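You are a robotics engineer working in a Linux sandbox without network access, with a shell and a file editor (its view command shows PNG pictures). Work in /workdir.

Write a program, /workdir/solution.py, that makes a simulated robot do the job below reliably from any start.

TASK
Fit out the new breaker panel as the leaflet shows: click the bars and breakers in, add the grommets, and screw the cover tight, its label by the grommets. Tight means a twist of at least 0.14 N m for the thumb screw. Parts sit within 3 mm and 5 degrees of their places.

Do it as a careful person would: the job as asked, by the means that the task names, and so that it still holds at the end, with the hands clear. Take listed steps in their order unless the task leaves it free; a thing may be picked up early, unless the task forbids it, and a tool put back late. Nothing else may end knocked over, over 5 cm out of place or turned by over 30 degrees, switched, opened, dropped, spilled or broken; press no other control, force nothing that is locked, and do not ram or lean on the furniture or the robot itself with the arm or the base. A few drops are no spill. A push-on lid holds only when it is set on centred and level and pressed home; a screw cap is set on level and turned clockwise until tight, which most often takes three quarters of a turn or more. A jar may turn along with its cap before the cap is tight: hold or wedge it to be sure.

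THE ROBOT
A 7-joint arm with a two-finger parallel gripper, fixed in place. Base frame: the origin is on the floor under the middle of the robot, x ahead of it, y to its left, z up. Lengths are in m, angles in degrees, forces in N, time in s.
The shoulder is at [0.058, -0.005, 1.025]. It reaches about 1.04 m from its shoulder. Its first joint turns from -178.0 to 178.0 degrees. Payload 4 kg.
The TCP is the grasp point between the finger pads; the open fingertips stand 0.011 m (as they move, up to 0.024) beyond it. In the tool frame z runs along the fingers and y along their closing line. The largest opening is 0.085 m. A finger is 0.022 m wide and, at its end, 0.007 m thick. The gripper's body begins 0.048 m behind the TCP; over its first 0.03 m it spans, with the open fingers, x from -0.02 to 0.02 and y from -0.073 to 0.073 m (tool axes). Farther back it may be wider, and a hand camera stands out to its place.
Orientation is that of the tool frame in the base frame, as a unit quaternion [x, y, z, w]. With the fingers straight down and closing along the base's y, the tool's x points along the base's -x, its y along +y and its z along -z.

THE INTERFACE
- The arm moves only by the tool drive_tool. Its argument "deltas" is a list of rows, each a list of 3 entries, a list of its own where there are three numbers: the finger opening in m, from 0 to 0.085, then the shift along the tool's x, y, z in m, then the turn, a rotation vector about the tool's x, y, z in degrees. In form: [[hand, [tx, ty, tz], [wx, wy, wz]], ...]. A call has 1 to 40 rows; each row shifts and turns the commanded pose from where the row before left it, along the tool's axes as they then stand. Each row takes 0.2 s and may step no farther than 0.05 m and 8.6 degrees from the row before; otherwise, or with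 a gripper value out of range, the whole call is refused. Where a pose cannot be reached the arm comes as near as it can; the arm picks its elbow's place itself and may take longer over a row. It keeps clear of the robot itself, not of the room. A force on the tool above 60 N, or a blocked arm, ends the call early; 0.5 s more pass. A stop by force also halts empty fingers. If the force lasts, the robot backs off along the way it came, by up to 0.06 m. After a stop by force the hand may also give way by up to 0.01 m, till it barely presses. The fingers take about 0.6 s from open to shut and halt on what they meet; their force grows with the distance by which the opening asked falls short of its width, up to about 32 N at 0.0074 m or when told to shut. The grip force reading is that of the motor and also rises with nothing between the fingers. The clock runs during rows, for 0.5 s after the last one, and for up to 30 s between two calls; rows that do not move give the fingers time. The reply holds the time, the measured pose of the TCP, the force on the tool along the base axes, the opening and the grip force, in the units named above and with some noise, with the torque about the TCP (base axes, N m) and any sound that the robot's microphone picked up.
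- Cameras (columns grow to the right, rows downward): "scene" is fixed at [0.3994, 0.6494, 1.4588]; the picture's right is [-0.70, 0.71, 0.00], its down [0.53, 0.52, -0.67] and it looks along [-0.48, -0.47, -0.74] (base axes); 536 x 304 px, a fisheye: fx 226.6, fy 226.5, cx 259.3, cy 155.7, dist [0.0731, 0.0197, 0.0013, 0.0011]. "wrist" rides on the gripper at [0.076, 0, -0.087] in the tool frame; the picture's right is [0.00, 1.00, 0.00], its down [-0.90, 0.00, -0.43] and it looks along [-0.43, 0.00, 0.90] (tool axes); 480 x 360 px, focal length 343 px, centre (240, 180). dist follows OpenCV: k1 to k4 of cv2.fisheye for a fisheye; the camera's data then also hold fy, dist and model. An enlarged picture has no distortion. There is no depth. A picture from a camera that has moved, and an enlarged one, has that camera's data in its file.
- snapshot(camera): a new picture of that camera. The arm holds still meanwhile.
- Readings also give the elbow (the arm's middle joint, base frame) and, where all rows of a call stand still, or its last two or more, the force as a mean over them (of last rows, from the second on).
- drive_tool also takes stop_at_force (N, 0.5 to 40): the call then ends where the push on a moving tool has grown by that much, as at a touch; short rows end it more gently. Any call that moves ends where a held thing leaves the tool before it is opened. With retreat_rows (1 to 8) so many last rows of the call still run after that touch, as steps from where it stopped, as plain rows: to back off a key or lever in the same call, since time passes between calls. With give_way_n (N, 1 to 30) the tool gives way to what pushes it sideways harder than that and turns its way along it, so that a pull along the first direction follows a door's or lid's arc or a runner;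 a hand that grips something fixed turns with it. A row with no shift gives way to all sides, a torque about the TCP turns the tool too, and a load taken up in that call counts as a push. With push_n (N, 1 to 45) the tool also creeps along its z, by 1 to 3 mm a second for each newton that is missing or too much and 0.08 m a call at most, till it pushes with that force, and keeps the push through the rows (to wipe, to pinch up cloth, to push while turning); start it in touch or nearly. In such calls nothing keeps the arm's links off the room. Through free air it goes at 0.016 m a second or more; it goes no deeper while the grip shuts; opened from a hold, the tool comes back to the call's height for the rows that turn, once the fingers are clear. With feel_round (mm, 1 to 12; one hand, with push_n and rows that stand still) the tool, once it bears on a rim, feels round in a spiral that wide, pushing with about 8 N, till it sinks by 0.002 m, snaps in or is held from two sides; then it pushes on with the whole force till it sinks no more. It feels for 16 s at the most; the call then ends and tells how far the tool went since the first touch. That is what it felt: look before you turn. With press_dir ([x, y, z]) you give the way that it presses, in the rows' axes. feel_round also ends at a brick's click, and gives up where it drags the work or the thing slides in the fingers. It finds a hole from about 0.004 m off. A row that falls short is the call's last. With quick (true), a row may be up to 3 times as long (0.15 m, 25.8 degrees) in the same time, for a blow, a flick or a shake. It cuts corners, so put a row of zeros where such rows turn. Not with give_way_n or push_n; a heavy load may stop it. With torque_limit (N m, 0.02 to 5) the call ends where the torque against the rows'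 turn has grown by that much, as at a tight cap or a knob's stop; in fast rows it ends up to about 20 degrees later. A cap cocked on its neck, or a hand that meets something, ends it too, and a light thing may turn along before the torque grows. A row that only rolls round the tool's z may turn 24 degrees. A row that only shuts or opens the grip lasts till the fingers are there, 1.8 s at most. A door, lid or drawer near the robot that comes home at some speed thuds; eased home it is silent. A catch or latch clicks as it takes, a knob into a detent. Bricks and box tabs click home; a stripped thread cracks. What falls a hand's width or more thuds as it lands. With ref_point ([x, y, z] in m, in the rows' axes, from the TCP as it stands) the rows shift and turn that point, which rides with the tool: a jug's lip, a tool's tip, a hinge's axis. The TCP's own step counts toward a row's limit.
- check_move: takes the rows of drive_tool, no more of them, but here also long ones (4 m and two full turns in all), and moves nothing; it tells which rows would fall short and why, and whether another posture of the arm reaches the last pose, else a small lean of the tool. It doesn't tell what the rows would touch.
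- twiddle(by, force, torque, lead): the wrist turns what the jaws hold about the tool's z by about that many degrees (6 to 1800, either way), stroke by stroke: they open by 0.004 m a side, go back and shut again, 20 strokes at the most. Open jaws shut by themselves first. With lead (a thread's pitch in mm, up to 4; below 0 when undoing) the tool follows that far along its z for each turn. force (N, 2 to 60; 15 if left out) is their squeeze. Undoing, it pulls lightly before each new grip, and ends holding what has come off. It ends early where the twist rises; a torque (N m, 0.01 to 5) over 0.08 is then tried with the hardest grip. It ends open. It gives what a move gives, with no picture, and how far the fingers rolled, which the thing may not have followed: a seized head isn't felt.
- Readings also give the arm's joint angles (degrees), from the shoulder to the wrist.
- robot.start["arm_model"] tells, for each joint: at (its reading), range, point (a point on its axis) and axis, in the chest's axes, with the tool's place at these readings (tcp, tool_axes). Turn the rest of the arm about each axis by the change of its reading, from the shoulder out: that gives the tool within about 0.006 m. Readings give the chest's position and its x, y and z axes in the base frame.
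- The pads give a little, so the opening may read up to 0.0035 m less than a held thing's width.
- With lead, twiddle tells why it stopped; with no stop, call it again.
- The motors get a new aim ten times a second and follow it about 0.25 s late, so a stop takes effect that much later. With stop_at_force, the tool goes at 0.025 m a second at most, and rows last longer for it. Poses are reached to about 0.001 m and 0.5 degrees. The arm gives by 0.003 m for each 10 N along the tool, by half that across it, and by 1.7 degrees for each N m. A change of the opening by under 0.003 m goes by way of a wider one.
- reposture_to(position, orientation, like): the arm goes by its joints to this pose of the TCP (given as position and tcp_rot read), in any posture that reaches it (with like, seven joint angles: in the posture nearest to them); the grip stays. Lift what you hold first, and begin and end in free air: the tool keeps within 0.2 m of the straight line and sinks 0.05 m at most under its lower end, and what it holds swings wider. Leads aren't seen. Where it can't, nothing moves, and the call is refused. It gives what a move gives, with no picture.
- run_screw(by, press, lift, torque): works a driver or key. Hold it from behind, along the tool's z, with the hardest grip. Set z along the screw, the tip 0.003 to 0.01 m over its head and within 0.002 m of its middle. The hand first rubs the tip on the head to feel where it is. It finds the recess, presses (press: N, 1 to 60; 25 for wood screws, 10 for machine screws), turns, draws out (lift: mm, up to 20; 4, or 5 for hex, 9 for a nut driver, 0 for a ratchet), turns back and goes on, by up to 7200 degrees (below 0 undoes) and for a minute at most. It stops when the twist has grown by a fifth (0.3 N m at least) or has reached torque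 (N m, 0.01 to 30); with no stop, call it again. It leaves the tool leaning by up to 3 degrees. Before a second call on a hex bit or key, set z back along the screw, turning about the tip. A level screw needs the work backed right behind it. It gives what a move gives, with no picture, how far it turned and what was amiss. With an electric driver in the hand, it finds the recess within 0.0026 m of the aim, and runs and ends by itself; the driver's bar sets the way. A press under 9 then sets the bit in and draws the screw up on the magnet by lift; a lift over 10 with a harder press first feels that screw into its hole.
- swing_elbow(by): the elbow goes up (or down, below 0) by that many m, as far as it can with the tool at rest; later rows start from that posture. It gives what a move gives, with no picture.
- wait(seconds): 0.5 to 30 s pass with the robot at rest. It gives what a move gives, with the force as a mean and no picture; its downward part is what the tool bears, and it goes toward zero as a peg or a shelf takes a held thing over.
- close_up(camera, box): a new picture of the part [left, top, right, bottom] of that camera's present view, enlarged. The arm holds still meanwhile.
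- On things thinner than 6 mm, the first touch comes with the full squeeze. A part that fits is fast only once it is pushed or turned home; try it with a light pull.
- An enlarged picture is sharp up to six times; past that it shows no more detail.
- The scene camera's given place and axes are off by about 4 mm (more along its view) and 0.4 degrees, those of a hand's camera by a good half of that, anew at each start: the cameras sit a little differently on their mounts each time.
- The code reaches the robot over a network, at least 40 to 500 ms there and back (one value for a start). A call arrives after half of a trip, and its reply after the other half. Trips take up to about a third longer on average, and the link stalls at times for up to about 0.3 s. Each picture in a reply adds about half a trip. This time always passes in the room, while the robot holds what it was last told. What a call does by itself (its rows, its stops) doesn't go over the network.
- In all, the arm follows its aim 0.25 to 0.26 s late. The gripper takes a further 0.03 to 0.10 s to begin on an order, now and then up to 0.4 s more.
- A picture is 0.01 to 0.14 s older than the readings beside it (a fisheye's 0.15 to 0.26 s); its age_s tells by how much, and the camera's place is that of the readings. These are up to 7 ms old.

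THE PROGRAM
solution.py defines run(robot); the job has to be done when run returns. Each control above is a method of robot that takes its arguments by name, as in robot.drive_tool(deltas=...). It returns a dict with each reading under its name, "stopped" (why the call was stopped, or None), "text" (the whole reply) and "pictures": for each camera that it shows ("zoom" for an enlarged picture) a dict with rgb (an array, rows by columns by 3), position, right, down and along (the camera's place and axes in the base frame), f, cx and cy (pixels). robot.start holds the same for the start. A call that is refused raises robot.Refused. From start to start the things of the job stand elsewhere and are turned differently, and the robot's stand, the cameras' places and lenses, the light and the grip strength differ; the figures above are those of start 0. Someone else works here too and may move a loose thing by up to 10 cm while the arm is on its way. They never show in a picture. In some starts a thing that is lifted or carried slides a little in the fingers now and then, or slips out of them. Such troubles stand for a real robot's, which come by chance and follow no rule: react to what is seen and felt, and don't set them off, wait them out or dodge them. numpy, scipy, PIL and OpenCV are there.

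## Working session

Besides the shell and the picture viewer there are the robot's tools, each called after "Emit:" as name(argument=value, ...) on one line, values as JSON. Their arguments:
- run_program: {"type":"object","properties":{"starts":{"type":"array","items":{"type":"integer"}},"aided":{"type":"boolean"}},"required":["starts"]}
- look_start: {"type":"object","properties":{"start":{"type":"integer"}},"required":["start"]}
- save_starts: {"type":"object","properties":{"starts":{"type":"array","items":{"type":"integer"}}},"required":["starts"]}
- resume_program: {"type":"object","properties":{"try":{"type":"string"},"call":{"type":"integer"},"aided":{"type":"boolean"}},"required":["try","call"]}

Start 0 reads:
t: 0.0
position: [0.4579, -0.2926, 1.0228]
tcp_rot: [-0.001, 1.0, -0.001, 0.0]
wrist_force: [0.0, 0.2, 0.4]
moment: [0.0, -0.01, -0.02]
gripper_width: 0.0852
grip_force: 0.1
joint angles: [-23.5, 26.9, 21.0, 77.0, -9.5, 77.8, -135.4]
elbow: [0.2337, -0.0814, 1.3991]
chest position: [-0.0, -0.0001, 1.0248]
chest axes: [[1.0, 0.0004, 0.0], [-0.0004, 1.0, 0.0], [0.0, 0.0, 1.0]]
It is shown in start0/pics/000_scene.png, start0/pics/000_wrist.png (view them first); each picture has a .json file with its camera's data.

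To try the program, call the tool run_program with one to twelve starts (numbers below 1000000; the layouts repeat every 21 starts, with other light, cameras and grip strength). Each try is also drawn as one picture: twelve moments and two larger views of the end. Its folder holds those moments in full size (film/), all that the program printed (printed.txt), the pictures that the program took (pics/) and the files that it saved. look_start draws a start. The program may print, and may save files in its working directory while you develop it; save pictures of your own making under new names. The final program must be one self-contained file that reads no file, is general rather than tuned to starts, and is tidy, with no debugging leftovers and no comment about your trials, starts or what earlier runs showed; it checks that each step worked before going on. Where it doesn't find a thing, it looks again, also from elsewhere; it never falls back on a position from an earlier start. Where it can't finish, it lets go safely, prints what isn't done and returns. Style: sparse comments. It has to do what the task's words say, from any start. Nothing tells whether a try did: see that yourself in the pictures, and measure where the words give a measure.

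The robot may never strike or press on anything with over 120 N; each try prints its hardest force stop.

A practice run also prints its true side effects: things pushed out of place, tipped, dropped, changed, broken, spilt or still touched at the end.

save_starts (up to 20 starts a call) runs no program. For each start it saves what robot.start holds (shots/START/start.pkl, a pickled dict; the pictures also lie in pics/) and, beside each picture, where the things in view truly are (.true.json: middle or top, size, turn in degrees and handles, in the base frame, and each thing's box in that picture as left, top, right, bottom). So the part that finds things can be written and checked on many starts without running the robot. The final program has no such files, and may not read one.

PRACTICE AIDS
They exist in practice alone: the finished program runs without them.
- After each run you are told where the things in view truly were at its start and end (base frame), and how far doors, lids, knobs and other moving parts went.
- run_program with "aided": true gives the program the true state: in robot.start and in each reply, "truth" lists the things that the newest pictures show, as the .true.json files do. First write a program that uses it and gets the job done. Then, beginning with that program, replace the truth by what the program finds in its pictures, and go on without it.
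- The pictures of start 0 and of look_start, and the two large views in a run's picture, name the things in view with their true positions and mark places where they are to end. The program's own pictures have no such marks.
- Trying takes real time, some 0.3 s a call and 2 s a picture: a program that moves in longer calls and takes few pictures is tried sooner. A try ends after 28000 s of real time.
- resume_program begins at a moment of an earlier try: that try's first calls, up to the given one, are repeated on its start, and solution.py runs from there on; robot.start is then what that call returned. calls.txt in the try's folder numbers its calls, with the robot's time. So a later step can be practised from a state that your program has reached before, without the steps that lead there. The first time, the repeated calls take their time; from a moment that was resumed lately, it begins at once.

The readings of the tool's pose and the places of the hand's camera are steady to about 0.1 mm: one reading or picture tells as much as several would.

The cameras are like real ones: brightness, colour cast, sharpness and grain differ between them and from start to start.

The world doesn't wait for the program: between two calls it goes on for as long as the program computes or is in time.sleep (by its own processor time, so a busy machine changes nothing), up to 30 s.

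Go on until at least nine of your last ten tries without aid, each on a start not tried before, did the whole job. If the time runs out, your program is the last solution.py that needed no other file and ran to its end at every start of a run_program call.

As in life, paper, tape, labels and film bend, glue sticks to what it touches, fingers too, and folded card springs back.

```bash
cd /workdir; ls -laR . | head -50; cat start0/pics/*.json; nproc; free -g; python3 -V
```

```text
.:
total 16
drwxr-xr-x  4 agent agent 4096 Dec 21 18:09 .
drwxr-xr-x 22 root  root  4096 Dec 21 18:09 ..
drwxr-xr-x  2 agent agent 4096 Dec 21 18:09 pics
drwxr-xr-x  3 agent agent 4096 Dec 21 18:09 start0

./pics:
total 8
drwxr-xr-x 2 agent agent 4096 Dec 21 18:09 .
drwxr-xr-x 4 agent agent 4096 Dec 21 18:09 ..

./start0:
total 12
drwxr-xr-x 3 agent agent 4096 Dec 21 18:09 .
drwxr-xr-x 4 agent agent 4096 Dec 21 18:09 ..
drwxr-xr-x 2 agent agent 4096 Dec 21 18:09 pics

./start0/pics:
total 460
drwxr-xr-x 2 agent agent   4096 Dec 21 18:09 .
drwxr-xr-x 3 agent agent   4096 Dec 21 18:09 ..
-rw-r--r-- 1 agent agent    273 Jan  1  1970 000_scene.json
-rw-r--r-- 1 agent agent 243197 Jan  1  1970 000_scene.png
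-rw-r--r-- 1 agent agent    198 Jan  1  1970 000_wrist.json
-rw-r--r-- 1 agent agent 207243 Jan  1  1970 000_wrist.png
{"position": [0.3994, 0.6494, 1.4588], "right": [-0.7035, 0.7107, 0.0], "down": [0.5264, 0.5211, -0.6719], "along": [-0.4775, -0.4727, -0.7406], "f": 226.6, "cx": 259.3, "cy": 155.7, "fy": 226.5, "dist": [0.0731, 0.0197, 0.0013, 0.0011], "model": "fisheye", "age_s": 0.195}{"position": [0.3815, -0.2925, 1.1104], "right": [-0.0018, 1.0, -0.0019], "down": [0.9029, 0.0024, 0.4298], "along": [0.4298, -0.0009, -0.9029], "f": 343.1, "cx": 240.0, "cy": 180.0, "age_s": 0.022}2
               total        used        free      shared  buff/cache   available
Mem:               3           0           3           0           0           3
Swap:              0           0           0
Python 3.13.15
```

View /workdir/start0/pics/000_scene.png

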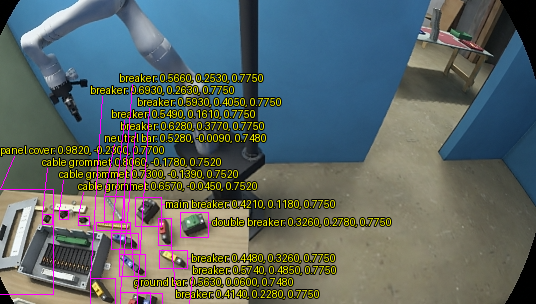

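View /workdir/start0/pics/000_wrist.png

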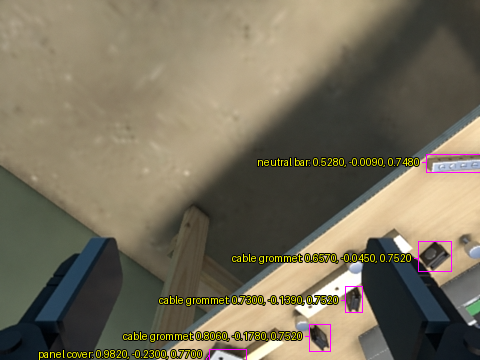

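Emit:
save_starts(starts=[0,1,2,3,4,5,6,7,8,9,10,11,12,13,14,15,16,17,18,19])

```text
shots/0: start.pkl, pics/000_scene.true.json, pics/000_wrist.true.json
shots/1: start.pkl, pics/000_scene.true.json, pics/000_wrist.true.json
shots/2: start.pkl, pics/000_scene.true.json, pics/000_wrist.true.json
shots/3: start.pkl, pics/000_scene.true.json, pics/000_wrist.true.json
shots/4: start.pkl, pics/000_scene.true.json, pics/000_wrist.true.json
shots/5: start.pkl, pics/000_scene.true.json, pics/000_wrist.true.json
shots/6: start.pkl, pics/000_scene.true.json, pics/000_wrist.true.json
shots/7: start.pkl, pics/000_scene.true.json, pics/000_wrist.true.json
shots/8: start.pkl, pics/000_scene.true.json, pics/000_wrist.true.json
shots/9: start.pkl, pics/000_scene.true.json, pics/000_wrist.true.json
shots/10: start.pkl, pics/000_scene.true.json, pics/000_wrist.true.json
shots/11: start.pkl, pics/000_scene.true.json, pics/000_wrist.true.json
shots/12: start.pkl, pics/000_scene.true.json, pics/000_wrist.true.json
shots/13: start.pkl, pics/000_scene.true.json, pics/000_wrist.true.json
shots/14: start.pkl, pics/000_scene.true.json, pics/000_wrist.true.json
shots/15: start.pkl, pics/000_scene.true.json, pics/000_wrist.true.json
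shots/16: start.pkl, pics/000_scene.true.json, pics/000_wrist.true.json
shots/17: start.pkl, pics/000_scene.true.json, pics/000_wrist.true.json
shots/18: start.pkl, pics/000_scene.true.json, pics/000_wrist.true.json
shots/19: start.pkl, pics/000_scene.true.json, pics/000_wrist.true.json
```

Emit:
look_start(start=1)

```text
t: 0.0
position: [0.46, -0.0117, 1.0165]
tcp_rot: [0.0, 1.0, 0.0, 0.001]
wrist_force: [0.2, 0.1, 0.3]
moment: [-0.06, 0.01, -0.01]
gripper_width: 0.0853
grip_force: 0.0
joint angles: [124.6, -43.2, 86.2, 97.1, 43.2, 87.3, 137.7]
elbow: [0.2294, -0.2278, 1.3343]
chest position: [-0.0, -0.0, 1.0247]
chest axes: [[1.0, 0.0, 0.0], [0.0, 1.0, 0.0], [0.0, 0.0, 1.0]]
pictures: runs/002_start1/pics/000_scene.png, runs/002_start1/pics/000_wrist.png
```

```bash
cd /workdir; cat shots/0/pics/000_scene.true.json; echo; cat shots/0/pics/000_wrist.true.json; echo; python3 -c "
import pickle
d=pickle.load(open('shots/0/start.pkl','rb'))
for k,v in d.items():
    if k!='pictures': print(k, v)
for k,v in d['pictures'].items(): print(k,{a:(b if a!='rgb' else b.shape) for a,b in v.items()})
"; pip list 2>/dev/null; which gcc g++ cc
```

```text
{"time_s": 0.0, "things": [{"name": "cable grommet", "centre": [0.657, -0.045, 0.752], "size": [0.03, 0.013, 0.024], "yaw": 147.0, "tilt": 0, "foot_top_z": [0.74, 0.764], "box": [78, 216, 89, 225]}, {"name": "cable grommet", "centre": [0.73, -0.139, 0.752], "size": [0.03, 0.013, 0.024], "yaw": 180.0, "tilt": 0, "foot_top_z": [0.74, 0.764], "box": [59, 210, 68, 219]}, {"name": "cable grommet", "centre": [0.806, -0.178, 0.752], "size": [0.03, 0.013, 0.024], "yaw": -140.0, "tilt": 0, "foot_top_z": [0.74, 0.764], "box": [42, 214, 52, 224]}, {"name": "panel cover", "centre": [0.982, -0.23, 0.77], "size": [0.32, 0.19, 0.025], "yaw":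 -118.0, "tilt": 0, "foot_top_z": [0.758, 0.783], "box": [-25, 189, 53, 294]}, {"name": "neutral bar", "centre": [0.528, -0.009, 0.748], "size": [0.14, 0.012, 0.016], "yaw": 95.0, "tilt": 0, "foot_top_z": [0.74, 0.756], "box": [104, 196, 124, 221]}, {"name": "ground bar", "centre": [0.563, 0.06, 0.748], "size": [0.14, 0.012, 0.016], "yaw": -45.0, "tilt": 0, "foot_top_z": [0.74, 0.756], "box": [96, 222, 130, 230]}, {"name": "main breaker", "centre": [0.421, 0.118, 0.775], "size": [0.037, 0.076, 0.07], "yaw": -71.0, "tilt": 0, "foot_top_z": [0.74, 0.81], "box": [135, 197, 161, 226]}, {"name": "double breaker", "centre": [0.326, 0.278, 0.775], "size": [0.037, 0.076, 0.07], "yaw": -108.0, "tilt": 0, "foot_top_z": [0.74, 0.81], "box": [180, 212, 208, 237]}, {"name": "breaker", "centre": [0.628, 0.377, 0.775], "size": [0.018, 0.076, 0.07], "yaw": -51.0, "tilt": 0, "foot_top_z": [0.74, 0.81], "box": [120, 292, 150, 325]}, {"name": "breaker", "centre": [0.549, 0.161, 0.775], "size": [0.018, 0.076, 0.07], "yaw": 39.0, "tilt": 0, "foot_top_z": [0.74, 0.81], "box": [111, 233, 138, 249]}, {"name": "breaker", "centre": [0.448, 0.326, 0.775], "size": [0.018, 0.076, 0.07], "yaw": -156.0, "tilt": 0, "foot_top_z": [0.74, 0.81], "box": [159, 250, 187, 268]}, {"name": "breaker", "centre": [0.414, 0.228, 0.775], "size": [0.018, 0.076, 0.07], "yaw": 152.0, "tilt": 0, "foot_top_z": [0.74, 0.81], "box": [158, 218, 171, 245]}, {"name": "breaker", "centre": [0.574, 0.485, 0.775], "size": [0.018, 0.076, 0.07], "yaw": -97.0, "tilt": 0, "foot_top_z": [0.74, 0.81], "box": [152, 314, 188, 341]}, {"name": "breaker", "centre": [0.593, 0.405, 0.775], "size": [0.018, 0.076, 0.07], "yaw": 134.0, "tilt": 0, "foot_top_z": [0.74, 0.81], "box": [137, 293, 162, 325]}, {"name": "breaker", "centre": [0.693, 0.263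, 0.775], "size": [0.018, 0.076, 0.07], "yaw": -173.0, "tilt": 0, "foot_top_z": [0.74, 0.81], "box": [90, 278, 115, 304]}, {"name": "breaker", "centre": [0.566, 0.253, 0.775], "size": [0.018, 0.076, 0.07], "yaw": 17.0, "tilt": 0, "foot_top_z": [0.74, 0.81], "box": [119, 254, 145, 276]}]}
{"time_s": 0.0, "things": [{"name": "cable grommet", "centre": [0.657, -0.045, 0.752], "size": [0.03, 0.013, 0.024], "yaw": 147.0, "tilt": 0, "foot_top_z": [0.74, 0.764], "box": [418, 241, 451, 271]}, {"name": "cable grommet", "centre": [0.73, -0.139, 0.752], "size": [0.03, 0.013, 0.024], "yaw": 180.0, "tilt": 0, "foot_top_z": [0.74, 0.764], "box": [345, 286, 362, 312]}, {"name": "cable grommet", "centre": [0.806, -0.178, 0.752], "size": [0.03, 0.013, 0.024], "yaw": -140.0, "tilt": 0, "foot_top_z": [0.74, 0.764], "box": [309, 324, 330, 351]}, {"name": "panel cover", "centre": [0.982, -0.23, 0.77], "size": [0.32, 0.19, 0.025], "yaw": -118.0, "tilt": 0, "foot_top_z": [0.758, 0.783], "box": [209, 349, 246, 360]}, {"name": "neutral bar", "centre": [0.528, -0.009, 0.748], "size": [0.14, 0.012, 0.016], "yaw": 95.0, "tilt": 0, "foot_top_z": [0.74, 0.756], "box": [426, 154, 480, 172]}, {"name": "ground bar", "centre": [0.563, 0.06, 0.748], "size": [0.14, 0.012, 0.016], "yaw": -45.0, "tilt": 0, "foot_top_z": [0.74, 0.756]}, {"name": "main breaker", "centre": [0.421, 0.118, 0.775], "size": [0.037, 0.076, 0.07], "yaw": -71.0, "tilt": 0, "foot_top_z": [0.74, 0.81]}, {"name": "double breaker", "centre": [0.326, 0.278, 0.775], "size": [0.037, 0.076, 0.07], "yaw": -108.0, "tilt": 0, "foot_top_z": [0.74, 0.81]}, {"name": "breaker", "centre": [0.628, 0.377, 0.775], "size": [0.018, 0.076, 0.07], "yaw": -51.0, "tilt": 0, "foot_top_z": [0.74, 0.81]}, {"name": "breaker", "centre": [0.549, 0.161, 0.775], "size":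 [0.018, 0.076, 0.07], "yaw": 39.0, "tilt": 0, "foot_top_z": [0.74, 0.81]}, {"name": "breaker", "centre": [0.448, 0.326, 0.775], "size": [0.018, 0.076, 0.07], "yaw": -156.0, "tilt": 0, "foot_top_z": [0.74, 0.81]}, {"name": "breaker", "centre": [0.414, 0.228, 0.775], "size": [0.018, 0.076, 0.07], "yaw": 152.0, "tilt": 0, "foot_top_z": [0.74, 0.81]}, {"name": "breaker", "centre": [0.574, 0.485, 0.775], "size": [0.018, 0.076, 0.07], "yaw": -97.0, "tilt": 0, "foot_top_z": [0.74, 0.81]}, {"name": "breaker", "centre": [0.593, 0.405, 0.775], "size": [0.018, 0.076, 0.07], "yaw": 134.0, "tilt": 0, "foot_top_z": [0.74, 0.81]}, {"name": "breaker", "centre": [0.693, 0.263, 0.775], "size": [0.018, 0.076, 0.07], "yaw": -173.0, "tilt": 0, "foot_top_z": [0.74, 0.81]}, {"name": "breaker", "centre": [0.566, 0.253, 0.775], "size": [0.018, 0.076, 0.07], "yaw": 17.0, "tilt": 0, "foot_top_z": [0.74, 0.81]}]}
stopped None
text t: 0.0
position: [0.4579, -0.2926, 1.0228]
tcp_rot: [-0.001, 1.0, -0.001, 0.0]
wrist_force: [0.0, 0.2, 0.4]
moment: [0.0, -0.01, -0.02]
gripper_width: 0.0852
grip_force: 0.1
joint angles: [-23.5, 26.9, 21.0, 77.0, -9.5, 77.8, -135.4]
elbow: [0.2337, -0.0814, 1.3991]
chest position: [-0.0, -0.0001, 1.0248]
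chest axes: [[1.0, 0.0004, 0.0], [-0.0004, 1.0, 0.0], [0.0, 0.0, 1.0]]
t 0.0
position [0.4579, -0.2926, 1.0228]
tcp_rot [-0.001, 1.0, -0.001, 0.0]
wrist_force [0.0, 0.2, 0.4]
moment [0.0, -0.01, -0.02]
gripper_width 0.0852
grip_force 0.1
joint angles [-23.5, 26.9, 21.0, 77.0, -9.5, 77.8, -135.4]
elbow [0.2337, -0.0814, 1.3991]
chest position [-0.0, -0.0001, 1.0248]
chest axes [[1.0, 0.0004, 0.0], [-0.0004, 1.0, 0.0], [0.0, 0.0, 1.0]]
arm_model {'at': [-23.49, 26.85, 21.03, 76.97, -9.46, 77.85, -135.45], 'range': [[-175.0, 175.0], [-126.0, 126.0], [-175.0, 175.0], [2.0, 145.0], [-175.0, 175.0], [-117.0, 117.0], [-175.0, 175.0]], 'point': [[0.06, 0.0, -0.1284], [0.0579, -0.0049, 0.0], [0.1425, -0.0487, 0.1877], [0.2339, -0.0819, 0.3744], [0.3836, -0.2199, 0.3296], [0.4577, -0.2924, 0.3074], [0.4577, -0.2925, 0.14]], 'axis': [[0.0, 0.0, 1.0], [0.3986, 0.9171, 0.0], [-0.4142, 0.18, -0.8922], [0.6657, 0.7284, -0.1621], [-0.6981, 0.6847, 0.2096], [0.7, 0.7141, -0.0015], [0.0004, 0.0017, 1.0]], 'slides': [False, False, False, False, False, False, False], 'tcp': [0.4577, -0.2928, -0.0021], 'tool_axes': [[-1.0, -0.0022, 0.0004], [-0.0022, 1.0, -0.0017], [-0.0004, -0.0017, -1.0]]}
scene {'position': array([0.3994, 0.6494, 1.4588]), 'right': array([-0.7035,  0.7107,  0.    ]), 'down': array([ 0.5264,  0.5211, -0.6719]), 'along': array([-0.4775, -0.4727, -0.7406]), 'f': 226.6, 'cx': 259.3, 'cy': 155.7, 'fy': 226.5, 'dist': array([0.0731, 0.0197, 0.0013, 0.0011]), 'model': 'fisheye', 'age_s': 0.195, 'rgb': (304, 536, 3)}
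wrist {'position': array([ 0.3815, -0.2925,  1.1104]), 'right': array([-0.0018,  1.    , -0.0019]), 'down': array([0.9029, 0.0024, 0.4298]), 'along': array([ 4.298e-01, -9.000e-04, -9.029e-01]), 'f': 343.1, 'cx': 240.0, 'cy': 180.0, 'age_s': 0.022, 'rgb': (360, 480, 3)}which: no gcc in (/usr/local/sbin:/usr/local/bin:/usr/sbin:/usr/bin:/sbin:/bin)
which: no g++ in (/usr/local/sbin:/usr/local/bin:/usr/sbin:/usr/bin:/sbin:/bin)
which: no cc in (/usr/local/sbin:/usr/local/bin:/usr/sbin:/usr/bin:/sbin:/bin)
```

View /workdir/runs/002_start1/pics/000_scene.png

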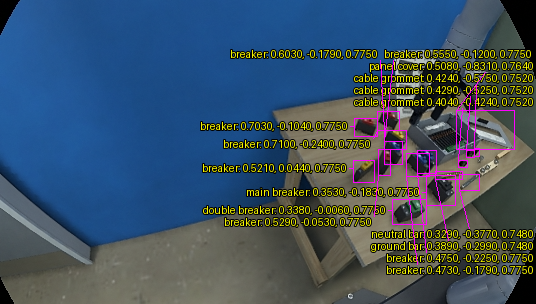

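View /workdir/runs/002_start1/pics/000_wrist.png

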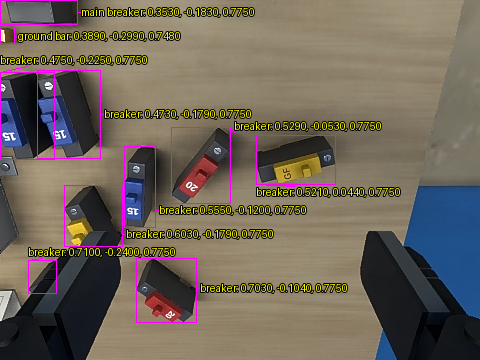

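```bash
cd /workdir; mkdir -p my; python3 -c "
import pickle, numpy as np, cv2
from PIL import Image
ims=[];ws=[]
for s in range(20):
    d=pickle.load(open(f'shots/{s}/start.pkl','rb'))
    a=d['pictures']['scene']['rgb'].copy(); cv2.putText(a,str(s),(250,20),0,0.7,(255,255,0),2)
    ims.append(a)
    a=d['pictures']['wrist']['rgb'].copy(); cv2.putText(a,str(s),(5,20),0,0.7,(255,255,0),2)
    ws.append(a)
    p=d['pictures']['scene']
    print(s,d['position'],d['tcp_rot'],p['position'],p['along'],p['f'],a.shape,ims[-1].shape, d['pictures']['wrist']['f'])
for k in range(2):
    g=ims[k*10:k*10+10]+[ims[0]*0]*2
    Image.fromarray(np.vstack([np.hstack(g[i*3:i*3+3]) for i in range(4)])).save(f'my/scenes{k}.png')
Image.fromarray(np.vstack([np.hstack(ws[i*4:i*4+4]) for i in range(5)])).save(f'my/wrists.png')
"; python3 -c "
import numpy, scipy, cv2, PIL; print(numpy.__version__, scipy.__version__, cv2.__version__, PIL.__version__)"; python3 -c "import matplotlib"; python3 -c "import torch"; python3 -c "import sklearn"
```

```text
0 [0.4579, -0.2926, 1.0228] [-0.001, 1.0, -0.001, 0.0] [0.3994 0.6494 1.4588] [-0.4775 -0.4727 -0.7406] 226.6 (360, 480, 3) (304, 536, 3) 343.1
1 [0.46, -0.0117, 1.0165] [0.0, 1.0, 0.0, 0.001] [0.2208 0.4997 1.2993] [ 0.6417 -0.2179 -0.7353] 226.6 (360, 480, 3) (304, 536, 3) 343.1
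2 [0.4978, -0.2176, 1.0231] [0.0, 1.0, 0.0, 0.0] [ 0.3999 -0.499   1.2989] [-0.0902  0.7437 -0.6624] 226.6 (360, 480, 3) (304, 536, 3) 343.1
3 [0.4589, -0.0327, 1.0928] [0.001, 1.0, 0.0, 0.001] [0.3994 0.4991 1.4591] [-0.5095 -0.7229 -0.4667] 226.6 (360, 480, 3) (304, 536, 3) 343.1
4 [0.4235, 0.1855, 1.0587] [0.0, 1.0, 0.001, 0.001] [0.2208 0.5002 1.2993] [ 0.6299  0.1497 -0.7621] 226.6 (360, 480, 3) (304, 536, 3) 343.1
5 [0.2364, 0.3571, 1.0931] [0.0, 1.0, 0.0, 0.0] [ 0.221  -0.4996  1.3002] [ 0.775   0.335  -0.5359] 226.6 (360, 480, 3) (304, 536, 3) 343.1
6 [0.3829, 0.1771, 1.0958] [0.0, 1.0, 0.0, 0.0] [0.4007 0.6498 1.4592] [ 0.5497 -0.1832 -0.815 ] 226.6 (360, 480, 3) (304, 536, 3) 343.1
7 [0.4621, 0.0273, 1.1117] [0.0, 1.0, 0.0, 0.001] [ 0.2207 -0.5002  1.2988] [ 0.5849 -0.1857 -0.7896] 226.6 (360, 480, 3) (304, 536, 3) 343.1
8 [0.4225, 0.1819, 1.0687] [0.0, 1.0, 0.0, 0.0] [0.0512 0.4999 1.2999] [ 0.9622 -0.1095 -0.2495] 226.6 (360, 480, 3) (304, 536, 3) 343.1
9 [0.3772, 0.2633, 1.0054] [0.0, 1.0, 0.0, 0.0] [0.2206 0.6491 1.4596] [ 0.4694 -0.7398 -0.482 ] 226.6 (360, 480, 3) (304, 536, 3) 343.1
10 [0.2262, -0.3699, 1.0211] [0.0, 1.0, 0.0, 0.0] [ 0.4    -0.4995  1.2986] [ 0.0492  0.4383 -0.8975] 226.6 (360, 480, 3) (304, 536, 3) 343.1
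11 [0.4599, 0.0042, 1.0827] [0.0, 1.0, 0.0, 0.0] [0.2209 0.6497 1.4605] [ 0.6941 -0.2846 -0.6613] 226.6 (360, 480, 3) (304, 536, 3) 343.1
12 [0.3631, 0.2325, 1.0714] [0.0, 1.0, 0.0, 0.0] [0.4008 0.4996 1.2989] [ 0.6555 -0.362  -0.6627] 226.6 (360, 480, 3) (304, 536, 3) 343.1
13 [0.4049, 0.2406, 1.1131] [0.0, 1.0, 0.0, 0.0] [0.4009 0.4998 1.4594] [ 0.7263 -0.1546 -0.6698] 226.6 (360, 480, 3) (304, 536, 3) 343.1
14 [0.4691, -0.2783, 1.021] [-0.001, 1.0, 0.0, 0.0] [ 0.0512 -0.4999  1.3013] [ 0.9933  0.0805 -0.0824] 226.6 (360, 480, 3) (304, 536, 3) 343.1
15 [0.536, 0.0903, 1.0098] [0.0, 1.0, 0.0, 0.0] [0.221  0.4993 1.3   ] [ 0.7997 -0.5679 -0.1948] 226.6 (360, 480, 3) (304, 536, 3) 343.1
16 [0.4594, 0.0174, 1.0325] [0.0, 1.0, 0.0, 0.0] [0.3996 0.4996 1.4591] [-0.2981 -0.3088 -0.9032] 226.6 (360, 480, 3) (304, 536, 3) 343.1
17 [0.4746, 0.0838, 1.0298] [0.0, 1.0, 0.0, 0.0] [0.2208 0.6501 1.3004] [ 0.624   0.0351 -0.7807] 226.6 (360, 480, 3) (304, 536, 3) 343.1
18 [0.4564, -0.2121, 1.075] [0.0, 1.0, 0.0, 0.0] [0.0512 0.4997 1.2995] [ 0.9381 -0.3001 -0.1728] 226.6 (360, 480, 3) (304, 536, 3) 343.1
19 [0.432, -0.1576, 1.0528] [0.0, 1.0, 0.001, 0.0] [0.2209 0.5002 1.4583] [ 0.674   0.0981 -0.7322] 226.6 (360, 480, 3) (304, 536, 3) 343.1
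2.3.5 1.16.1 4.12.0 12.3.0Traceback (most recent call last):
  File "<string>", line 1, in <module>
    import matplotlib
ModuleNotFoundError: No module named 'matplotlib'
Traceback (most recent call last):
  File "<string>", line 1, in <module>
    import torch
ModuleNotFoundError: No module named 'torch'
Traceback (most recent call last):
  File "<string>", line 1, in <module>
    import sklearn
ModuleNotFoundError: No module named 'sklearn'
```

View /workdir/my/scenes0.png

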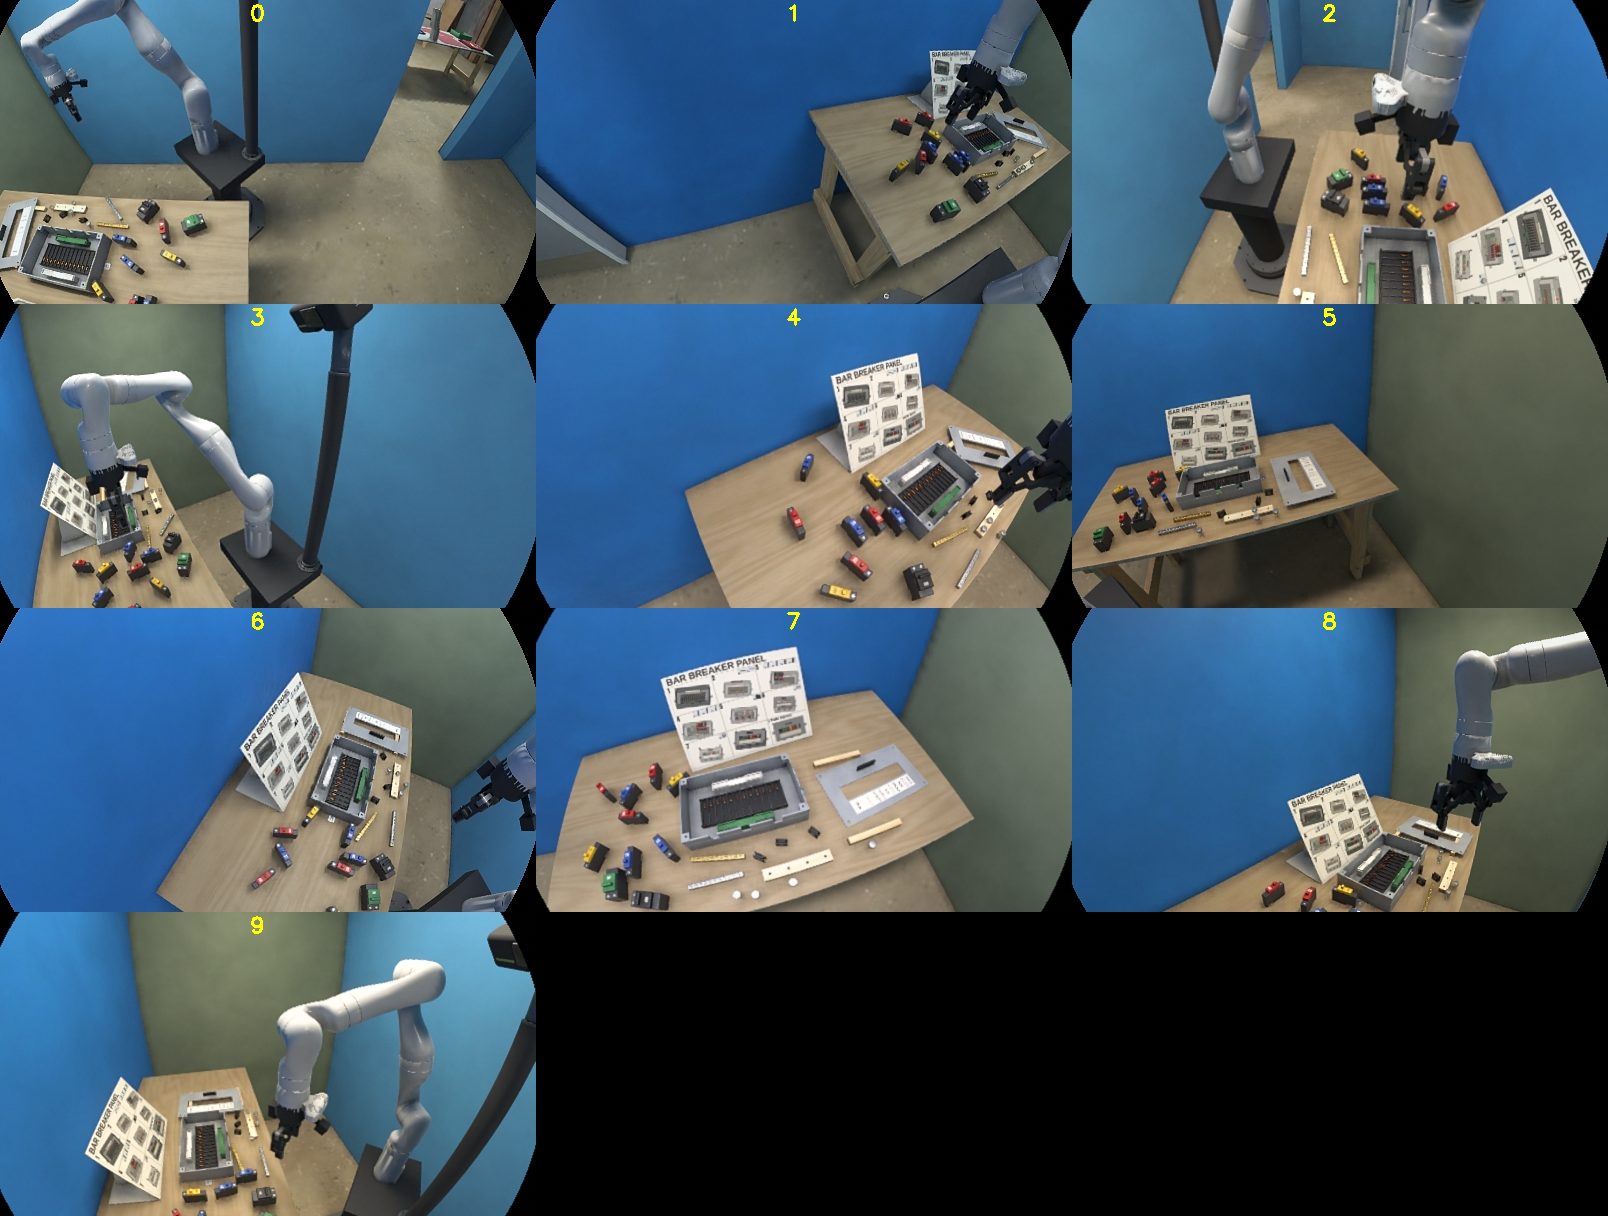

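View /workdir/my/wrists.png

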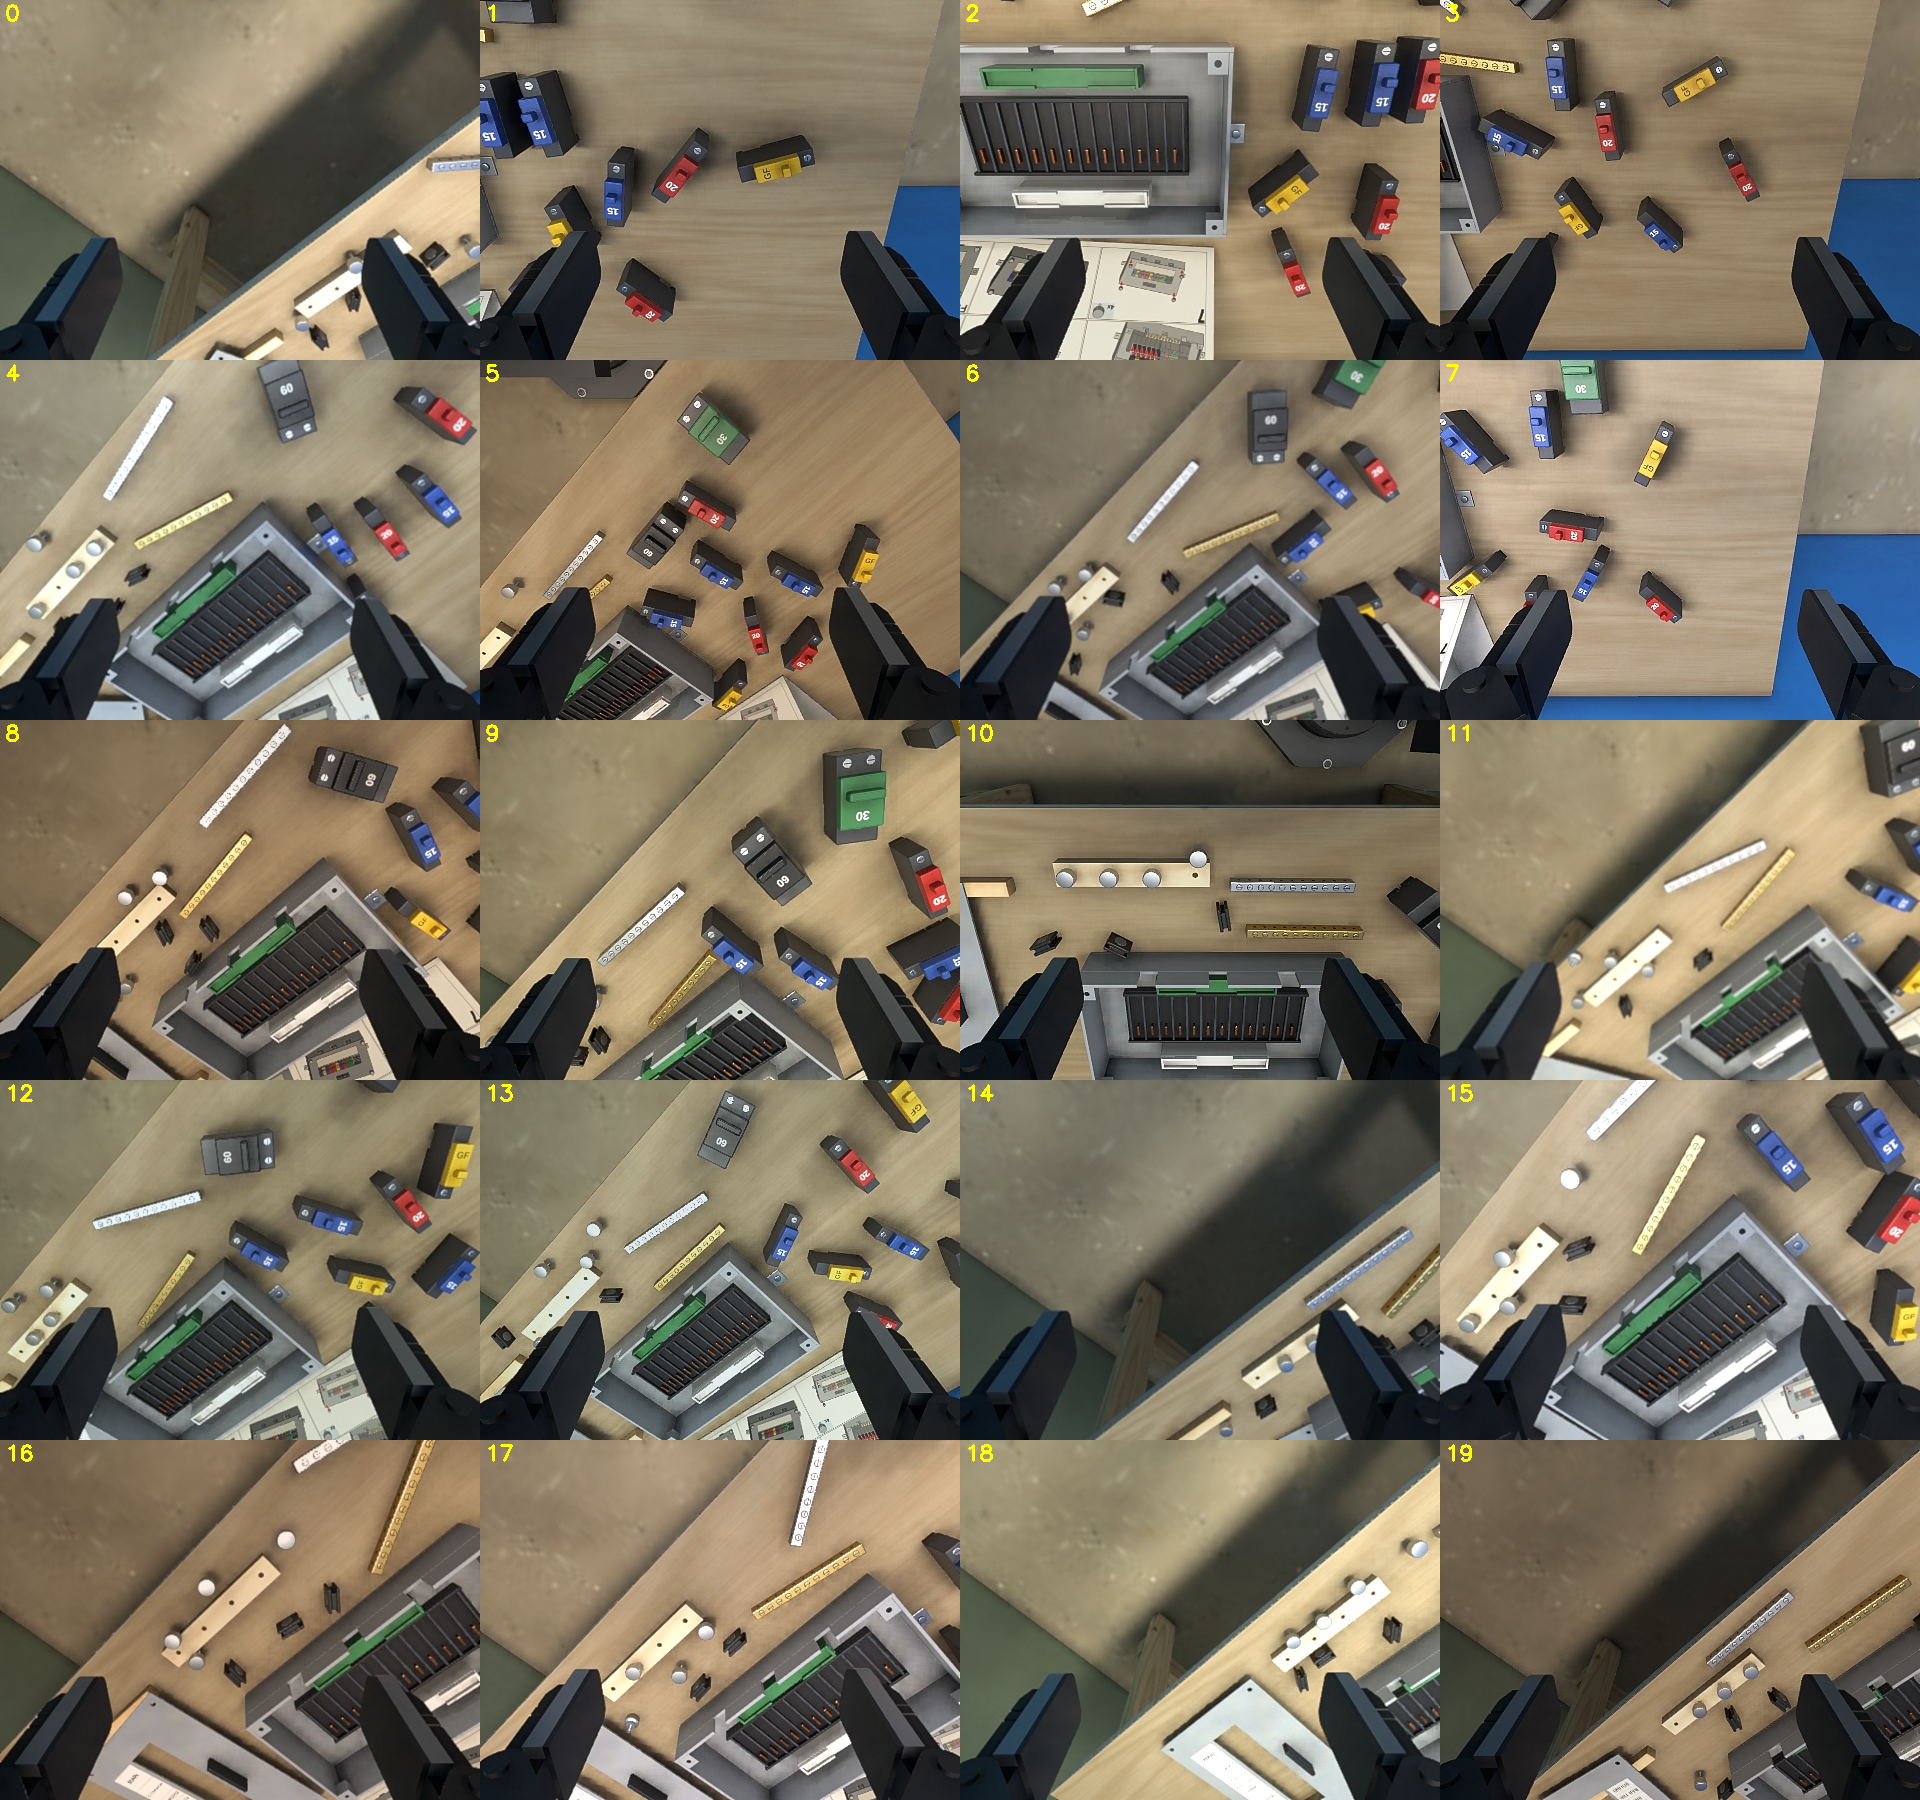

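```bash
cd /workdir; python3 -c "
import json
names=set()
for s in range(20):
    d=json.load(open(f'shots/{s}/pics/000_scene.true.json'))
    print(s, len(d['things']), [k for k in d if k!='things'])
    for t in d['things']:
        names.add(t['name'])
        if s in (2,7) or t['name'] in ('panel cover',): print('   ',{k:v for k,v in t.items() if k!='box'})
print(names)
"
```

```text
0 16 ['time_s']
    {'name': 'panel cover', 'centre': [0.982, -0.23, 0.77], 'size': [0.32, 0.19, 0.025], 'yaw': -118.0, 'tilt': 0, 'foot_top_z': [0.758, 0.783]}
1 16 ['time_s']
    {'name': 'panel cover', 'centre': [0.508, -0.831, 0.764], 'size': [0.32, 0.19, 0.025], 'yaw': -123.0, 'tilt': 4, 'foot_top_z': [0.74, 0.788]}
2 16 ['time_s']
    {'name': 'cable grommet', 'centre': [0.393, -0.396, 0.752], 'size': [0.03, 0.013, 0.024], 'yaw': 22.0, 'tilt': 0, 'foot_top_z': [0.74, 0.764]}
    {'name': 'cable grommet', 'centre': [0.412, -0.477, 0.752], 'size': [0.03, 0.013, 0.024], 'yaw': -86.0, 'tilt': 0, 'foot_top_z': [0.74, 0.764]}
    {'name': 'cable grommet', 'centre': [0.52, -0.553, 0.752], 'size': [0.03, 0.013, 0.024], 'yaw': -23.0, 'tilt': 0, 'foot_top_z': [0.74, 0.764]}
    {'name': 'panel cover', 'centre': [0.469, -0.753, 0.762], 'size': [0.32, 0.19, 0.025], 'yaw': 96.0, 'tilt': 5, 'foot_top_z': [0.74, 0.783]}
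    {'name': 'neutral bar', 'centre': [0.31, -0.25, 0.748], 'size': [0.14, 0.012, 0.016], 'yaw': -86.0, 'tilt': 0, 'foot_top_z': [0.74, 0.756]}
    {'name': 'ground bar', 'centre': [0.391, -0.261, 0.748], 'size': [0.14, 0.012, 0.016], 'yaw': 112.0, 'tilt': 0, 'foot_top_z': [0.74, 0.756]}
    {'name': 'main breaker', 'centre': [0.366, -0.102, 0.775], 'size': [0.037, 0.076, 0.07], 'yaw': -112.0, 'tilt': 0, 'foot_top_z': [0.74, 0.81]}
    {'name': 'double breaker', 'centre': [0.372, -0.015, 0.775], 'size': [0.037, 0.076, 0.07], 'yaw': 124.0, 'tilt': 0, 'foot_top_z': [0.74, 0.81]}
    {'name': 'breaker', 'centre': [0.701, -0.105, 0.775], 'size': [0.018, 0.076, 0.07], 'yaw': -65.0, 'tilt': 0, 'foot_top_z': [0.74, 0.81]}
    {'name': 'breaker', 'centre': [0.485, -0.107, 0.775], 'size': [0.018, 0.076, 0.07], 'yaw': -96.0, 'tilt': 0, 'foot_top_z': [0.74, 0.81]}
    {'name': 'breaker', 'centre': [0.431, 0.098, 0.775], 'size': [0.018, 0.076, 0.07], 'yaw': 44.0, 'tilt': 0, 'foot_top_z': [0.74, 0.81]}
    {'name': 'breaker', 'centre': [0.477, -0.013, 0.775], 'size': [0.018, 0.076, 0.07], 'yaw': -88.0, 'tilt': 0, 'foot_top_z': [0.74, 0.81]}
    {'name': 'breaker', 'centre': [0.614, -0.02, 0.775], 'size': [0.018, 0.076, 0.07], 'yaw': -92.0, 'tilt': 0, 'foot_top_z': [0.74, 0.81]}
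    {'name': 'breaker', 'centre': [0.706, -0.006, 0.775], 'size': [0.018, 0.076, 0.07], 'yaw': -18.0, 'tilt': 0, 'foot_top_z': [0.74, 0.81]}
    {'name': 'breaker', 'centre': [0.589, -0.128, 0.775], 'size': [0.018, 0.076, 0.07], 'yaw': 43.0, 'tilt': 0, 'foot_top_z': [0.74, 0.81]}
    {'name': 'breaker', 'centre': [0.481, -0.054, 0.775], 'size': [0.018, 0.076, 0.07], 'yaw': -89.0, 'tilt': 0, 'foot_top_z': [0.74, 0.81]}
3 15 ['time_s']
    {'name': 'panel cover', 'centre': [0.432, -0.836, 0.763], 'size': [0.32, 0.19, 0.025], 'yaw': 79.0, 'tilt': 6, 'foot_top_z': [0.74, 0.786]}
4 16 ['time_s']
    {'name': 'panel cover', 'centre': [0.913, -0.133, 0.77], 'size': [0.32, 0.19, 0.025], 'yaw': 89.0, 'tilt': 0, 'foot_top_z': [0.758, 0.783]}
5 16 ['time_s']
    {'name': 'panel cover', 'centre': [0.845, -0.095, 0.77], 'size': [0.32, 0.19, 0.025], 'yaw': 45.0, 'tilt': 0, 'foot_top_z': [0.758, 0.783]}
6 16 ['time_s']
    {'name': 'panel cover', 'centre': [0.878, -0.092, 0.77], 'size': [0.32, 0.19, 0.025], 'yaw': 44.0, 'tilt': 0, 'foot_top_z': [0.758, 0.783]}
7 16 ['time_s']
    {'name': 'cable grommet', 'centre': [0.381, -0.463, 0.752], 'size': [0.03, 0.013, 0.024], 'yaw': -130.0, 'tilt': 0, 'foot_top_z': [0.74, 0.764]}
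    {'name': 'cable grommet', 'centre': [0.403, -0.524, 0.752], 'size': [0.03, 0.013, 0.024], 'yaw': 72.0, 'tilt': 0, 'foot_top_z': [0.74, 0.764]}
    {'name': 'cable grommet', 'centre': [0.404, -0.611, 0.752], 'size': [0.03, 0.013, 0.024], 'yaw': 33.0, 'tilt': 0, 'foot_top_z': [0.74, 0.764]}
    {'name': 'panel cover', 'centre': [0.503, -0.847, 0.752], 'size': [0.32, 0.19, 0.025], 'yaw': -83.0, 'tilt': 0, 'foot_top_z': [0.74, 0.765]}
    {'name': 'neutral bar', 'centre': [0.352, -0.345, 0.748], 'size': [0.14, 0.012, 0.016], 'yaw': -89.0, 'tilt': 0, 'foot_top_z': [0.74, 0.756]}
    {'name': 'ground bar', 'centre': [0.407, -0.359, 0.748], 'size': [0.14, 0.012, 0.016], 'yaw': -100.0, 'tilt': 0, 'foot_top_z': [0.74, 0.756]}
    {'name': 'main breaker', 'centre': [0.332, -0.179, 0.775], 'size': [0.037, 0.076, 0.07], 'yaw': 167.0, 'tilt': 0, 'foot_top_z': [0.74, 0.81]}
    {'name': 'double breaker', 'centre': [0.386, -0.082, 0.775], 'size': [0.037, 0.076, 0.07], 'yaw': -89.0, 'tilt': 0, 'foot_top_z': [0.74, 0.81]}
    {'name': 'breaker', 'centre': [0.704, -0.194, 0.775], 'size': [0.018, 0.076, 0.07], 'yaw': -92.0, 'tilt': 0, 'foot_top_z': [0.74, 0.81]}
    {'name': 'breaker', 'centre': [0.457, -0.231, 0.775], 'size': [0.018, 0.076, 0.07], 'yaw': -55.0, 'tilt': 0, 'foot_top_z': [0.74, 0.81]}
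    {'name': 'breaker', 'centre': [0.473, -0.007, 0.775], 'size': [0.018, 0.076, 0.07], 'yaw': -118.0, 'tilt': 0, 'foot_top_z': [0.74, 0.81]}
    {'name': 'breaker', 'centre': [0.57, -0.123, 0.775], 'size': [0.018, 0.076, 0.07], 'yaw': -10.0, 'tilt': 0, 'foot_top_z': [0.74, 0.81]}
    {'name': 'breaker', 'centre': [0.692, -0.004, 0.775], 'size': [0.018, 0.076, 0.07], 'yaw': 133.0, 'tilt': 0, 'foot_top_z': [0.74, 0.81]}
    {'name': 'breaker', 'centre': [0.648, -0.107, 0.775], 'size': [0.018, 0.076, 0.07], 'yaw': -122.0, 'tilt': 0, 'foot_top_z': [0.74, 0.81]}
    {'name': 'breaker', 'centre': [0.647, -0.276, 0.775], 'size': [0.018, 0.076, 0.07], 'yaw': -148.0, 'tilt': 0, 'foot_top_z': [0.74, 0.81]}
    {'name': 'breaker', 'centre': [0.437, -0.134, 0.775], 'size': [0.018, 0.076, 0.07], 'yaw': -92.0, 'tilt': 0, 'foot_top_z': [0.74, 0.81]}
8 16 ['time_s']
    {'name': 'panel cover', 'centre': [0.856, -0.065, 0.77], 'size': [0.32, 0.19, 0.025], 'yaw': 38.0, 'tilt': 0, 'foot_top_z': [0.758, 0.783]}
9 16 ['time_s']
    {'name': 'panel cover', 'centre': [0.916, 0.013, 0.77], 'size': [0.32, 0.19, 0.025], 'yaw': -136.0, 'tilt': 0, 'foot_top_z': [0.758, 0.783]}
10 16 ['time_s']
    {'name': 'panel cover', 'centre': [0.449, -0.732, 0.77], 'size': [0.32, 0.19, 0.025], 'yaw': -2.0, 'tilt': 0, 'foot_top_z': [0.758, 0.783]}
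11 16 ['time_s']
    {'name': 'panel cover', 'centre': [0.993, -0.169, 0.77], 'size': [0.32, 0.19, 0.025], 'yaw': 68.0, 'tilt': 0, 'foot_top_z': [0.758, 0.783]}
12 16 ['time_s']
    {'name': 'panel cover', 'centre': [0.896, -0.129, 0.764], 'size': [0.32, 0.19, 0.025], 'yaw': -80.0, 'tilt': 4, 'foot_top_z': [0.74, 0.787]}
13 16 ['time_s']
    {'name': 'panel cover', 'centre': [0.951, -0.082, 0.77], 'size': [0.32, 0.19, 0.025], 'yaw': 42.0, 'tilt': 8, 'foot_top_z': [0.74, 0.8]}
14 16 ['time_s']
    {'name': 'panel cover', 'centre': [1.017, -0.172, 0.765], 'size': [0.32, 0.19, 0.025], 'yaw': -51.0, 'tilt': 6, 'foot_top_z': [0.74, 0.79]}
15 16 ['time_s']
    {'name': 'panel cover', 'centre': [0.916, -0.166, 0.77], 'size': [0.32, 0.19, 0.025], 'yaw': 45.0, 'tilt': 0, 'foot_top_z': [0.758, 0.783]}
16 16 ['time_s']
    {'name': 'panel cover', 'centre': [0.831, -0.031, 0.77], 'size': [0.32, 0.19, 0.025], 'yaw': 51.0, 'tilt': 0, 'foot_top_z': [0.758, 0.783]}
17 16 ['time_s']
    {'name': 'panel cover', 'centre': [0.88, -0.06, 0.77], 'size': [0.32, 0.19, 0.025], 'yaw': 45.0, 'tilt': 0, 'foot_top_z': [0.758, 0.783]}
18 16 ['time_s']
    {'name': 'panel cover', 'centre': [0.845, -0.095, 0.77], 'size': [0.32, 0.19, 0.025], 'yaw': 45.0, 'tilt': 0, 'foot_top_z': [0.758, 0.783]}
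19 16 ['time_s']
    {'name': 'panel cover', 'centre': [0.946, -0.227, 0.77], 'size': [0.32, 0.19, 0.025], 'yaw': -143.0, 'tilt': 0, 'foot_top_z': [0.758, 0.783]}
{'main breaker', 'double breaker', 'breaker', 'thumb screw', 'neutral bar', 'panel cover', 'ground bar', 'cable grommet'}
```

```bash
cd /workdir; cat > solution.py <<'EOF'
import numpy as np
def run(robot):
    print(robot.start.get('truth'))
    r = robot.close_up(camera='scene', box=[120,35,290,170])
    print(r['text'])
    for box in ([125,55,205,115],[190,45,275,110],[135,100,220,165],[195,90,280,150]):
        robot.close_up(camera='scene', box=box)
    robot.close_up(camera='scene', box=[130,140,290,250])
    robot.close_up(camera='scene', box=[260,120,400,250])
    robot.close_up(camera='scene', box=[150,210,350,304])
    robot.close_up(camera='scene', box=[30,150,170,304])
EOF
```

```text
(no output)
```

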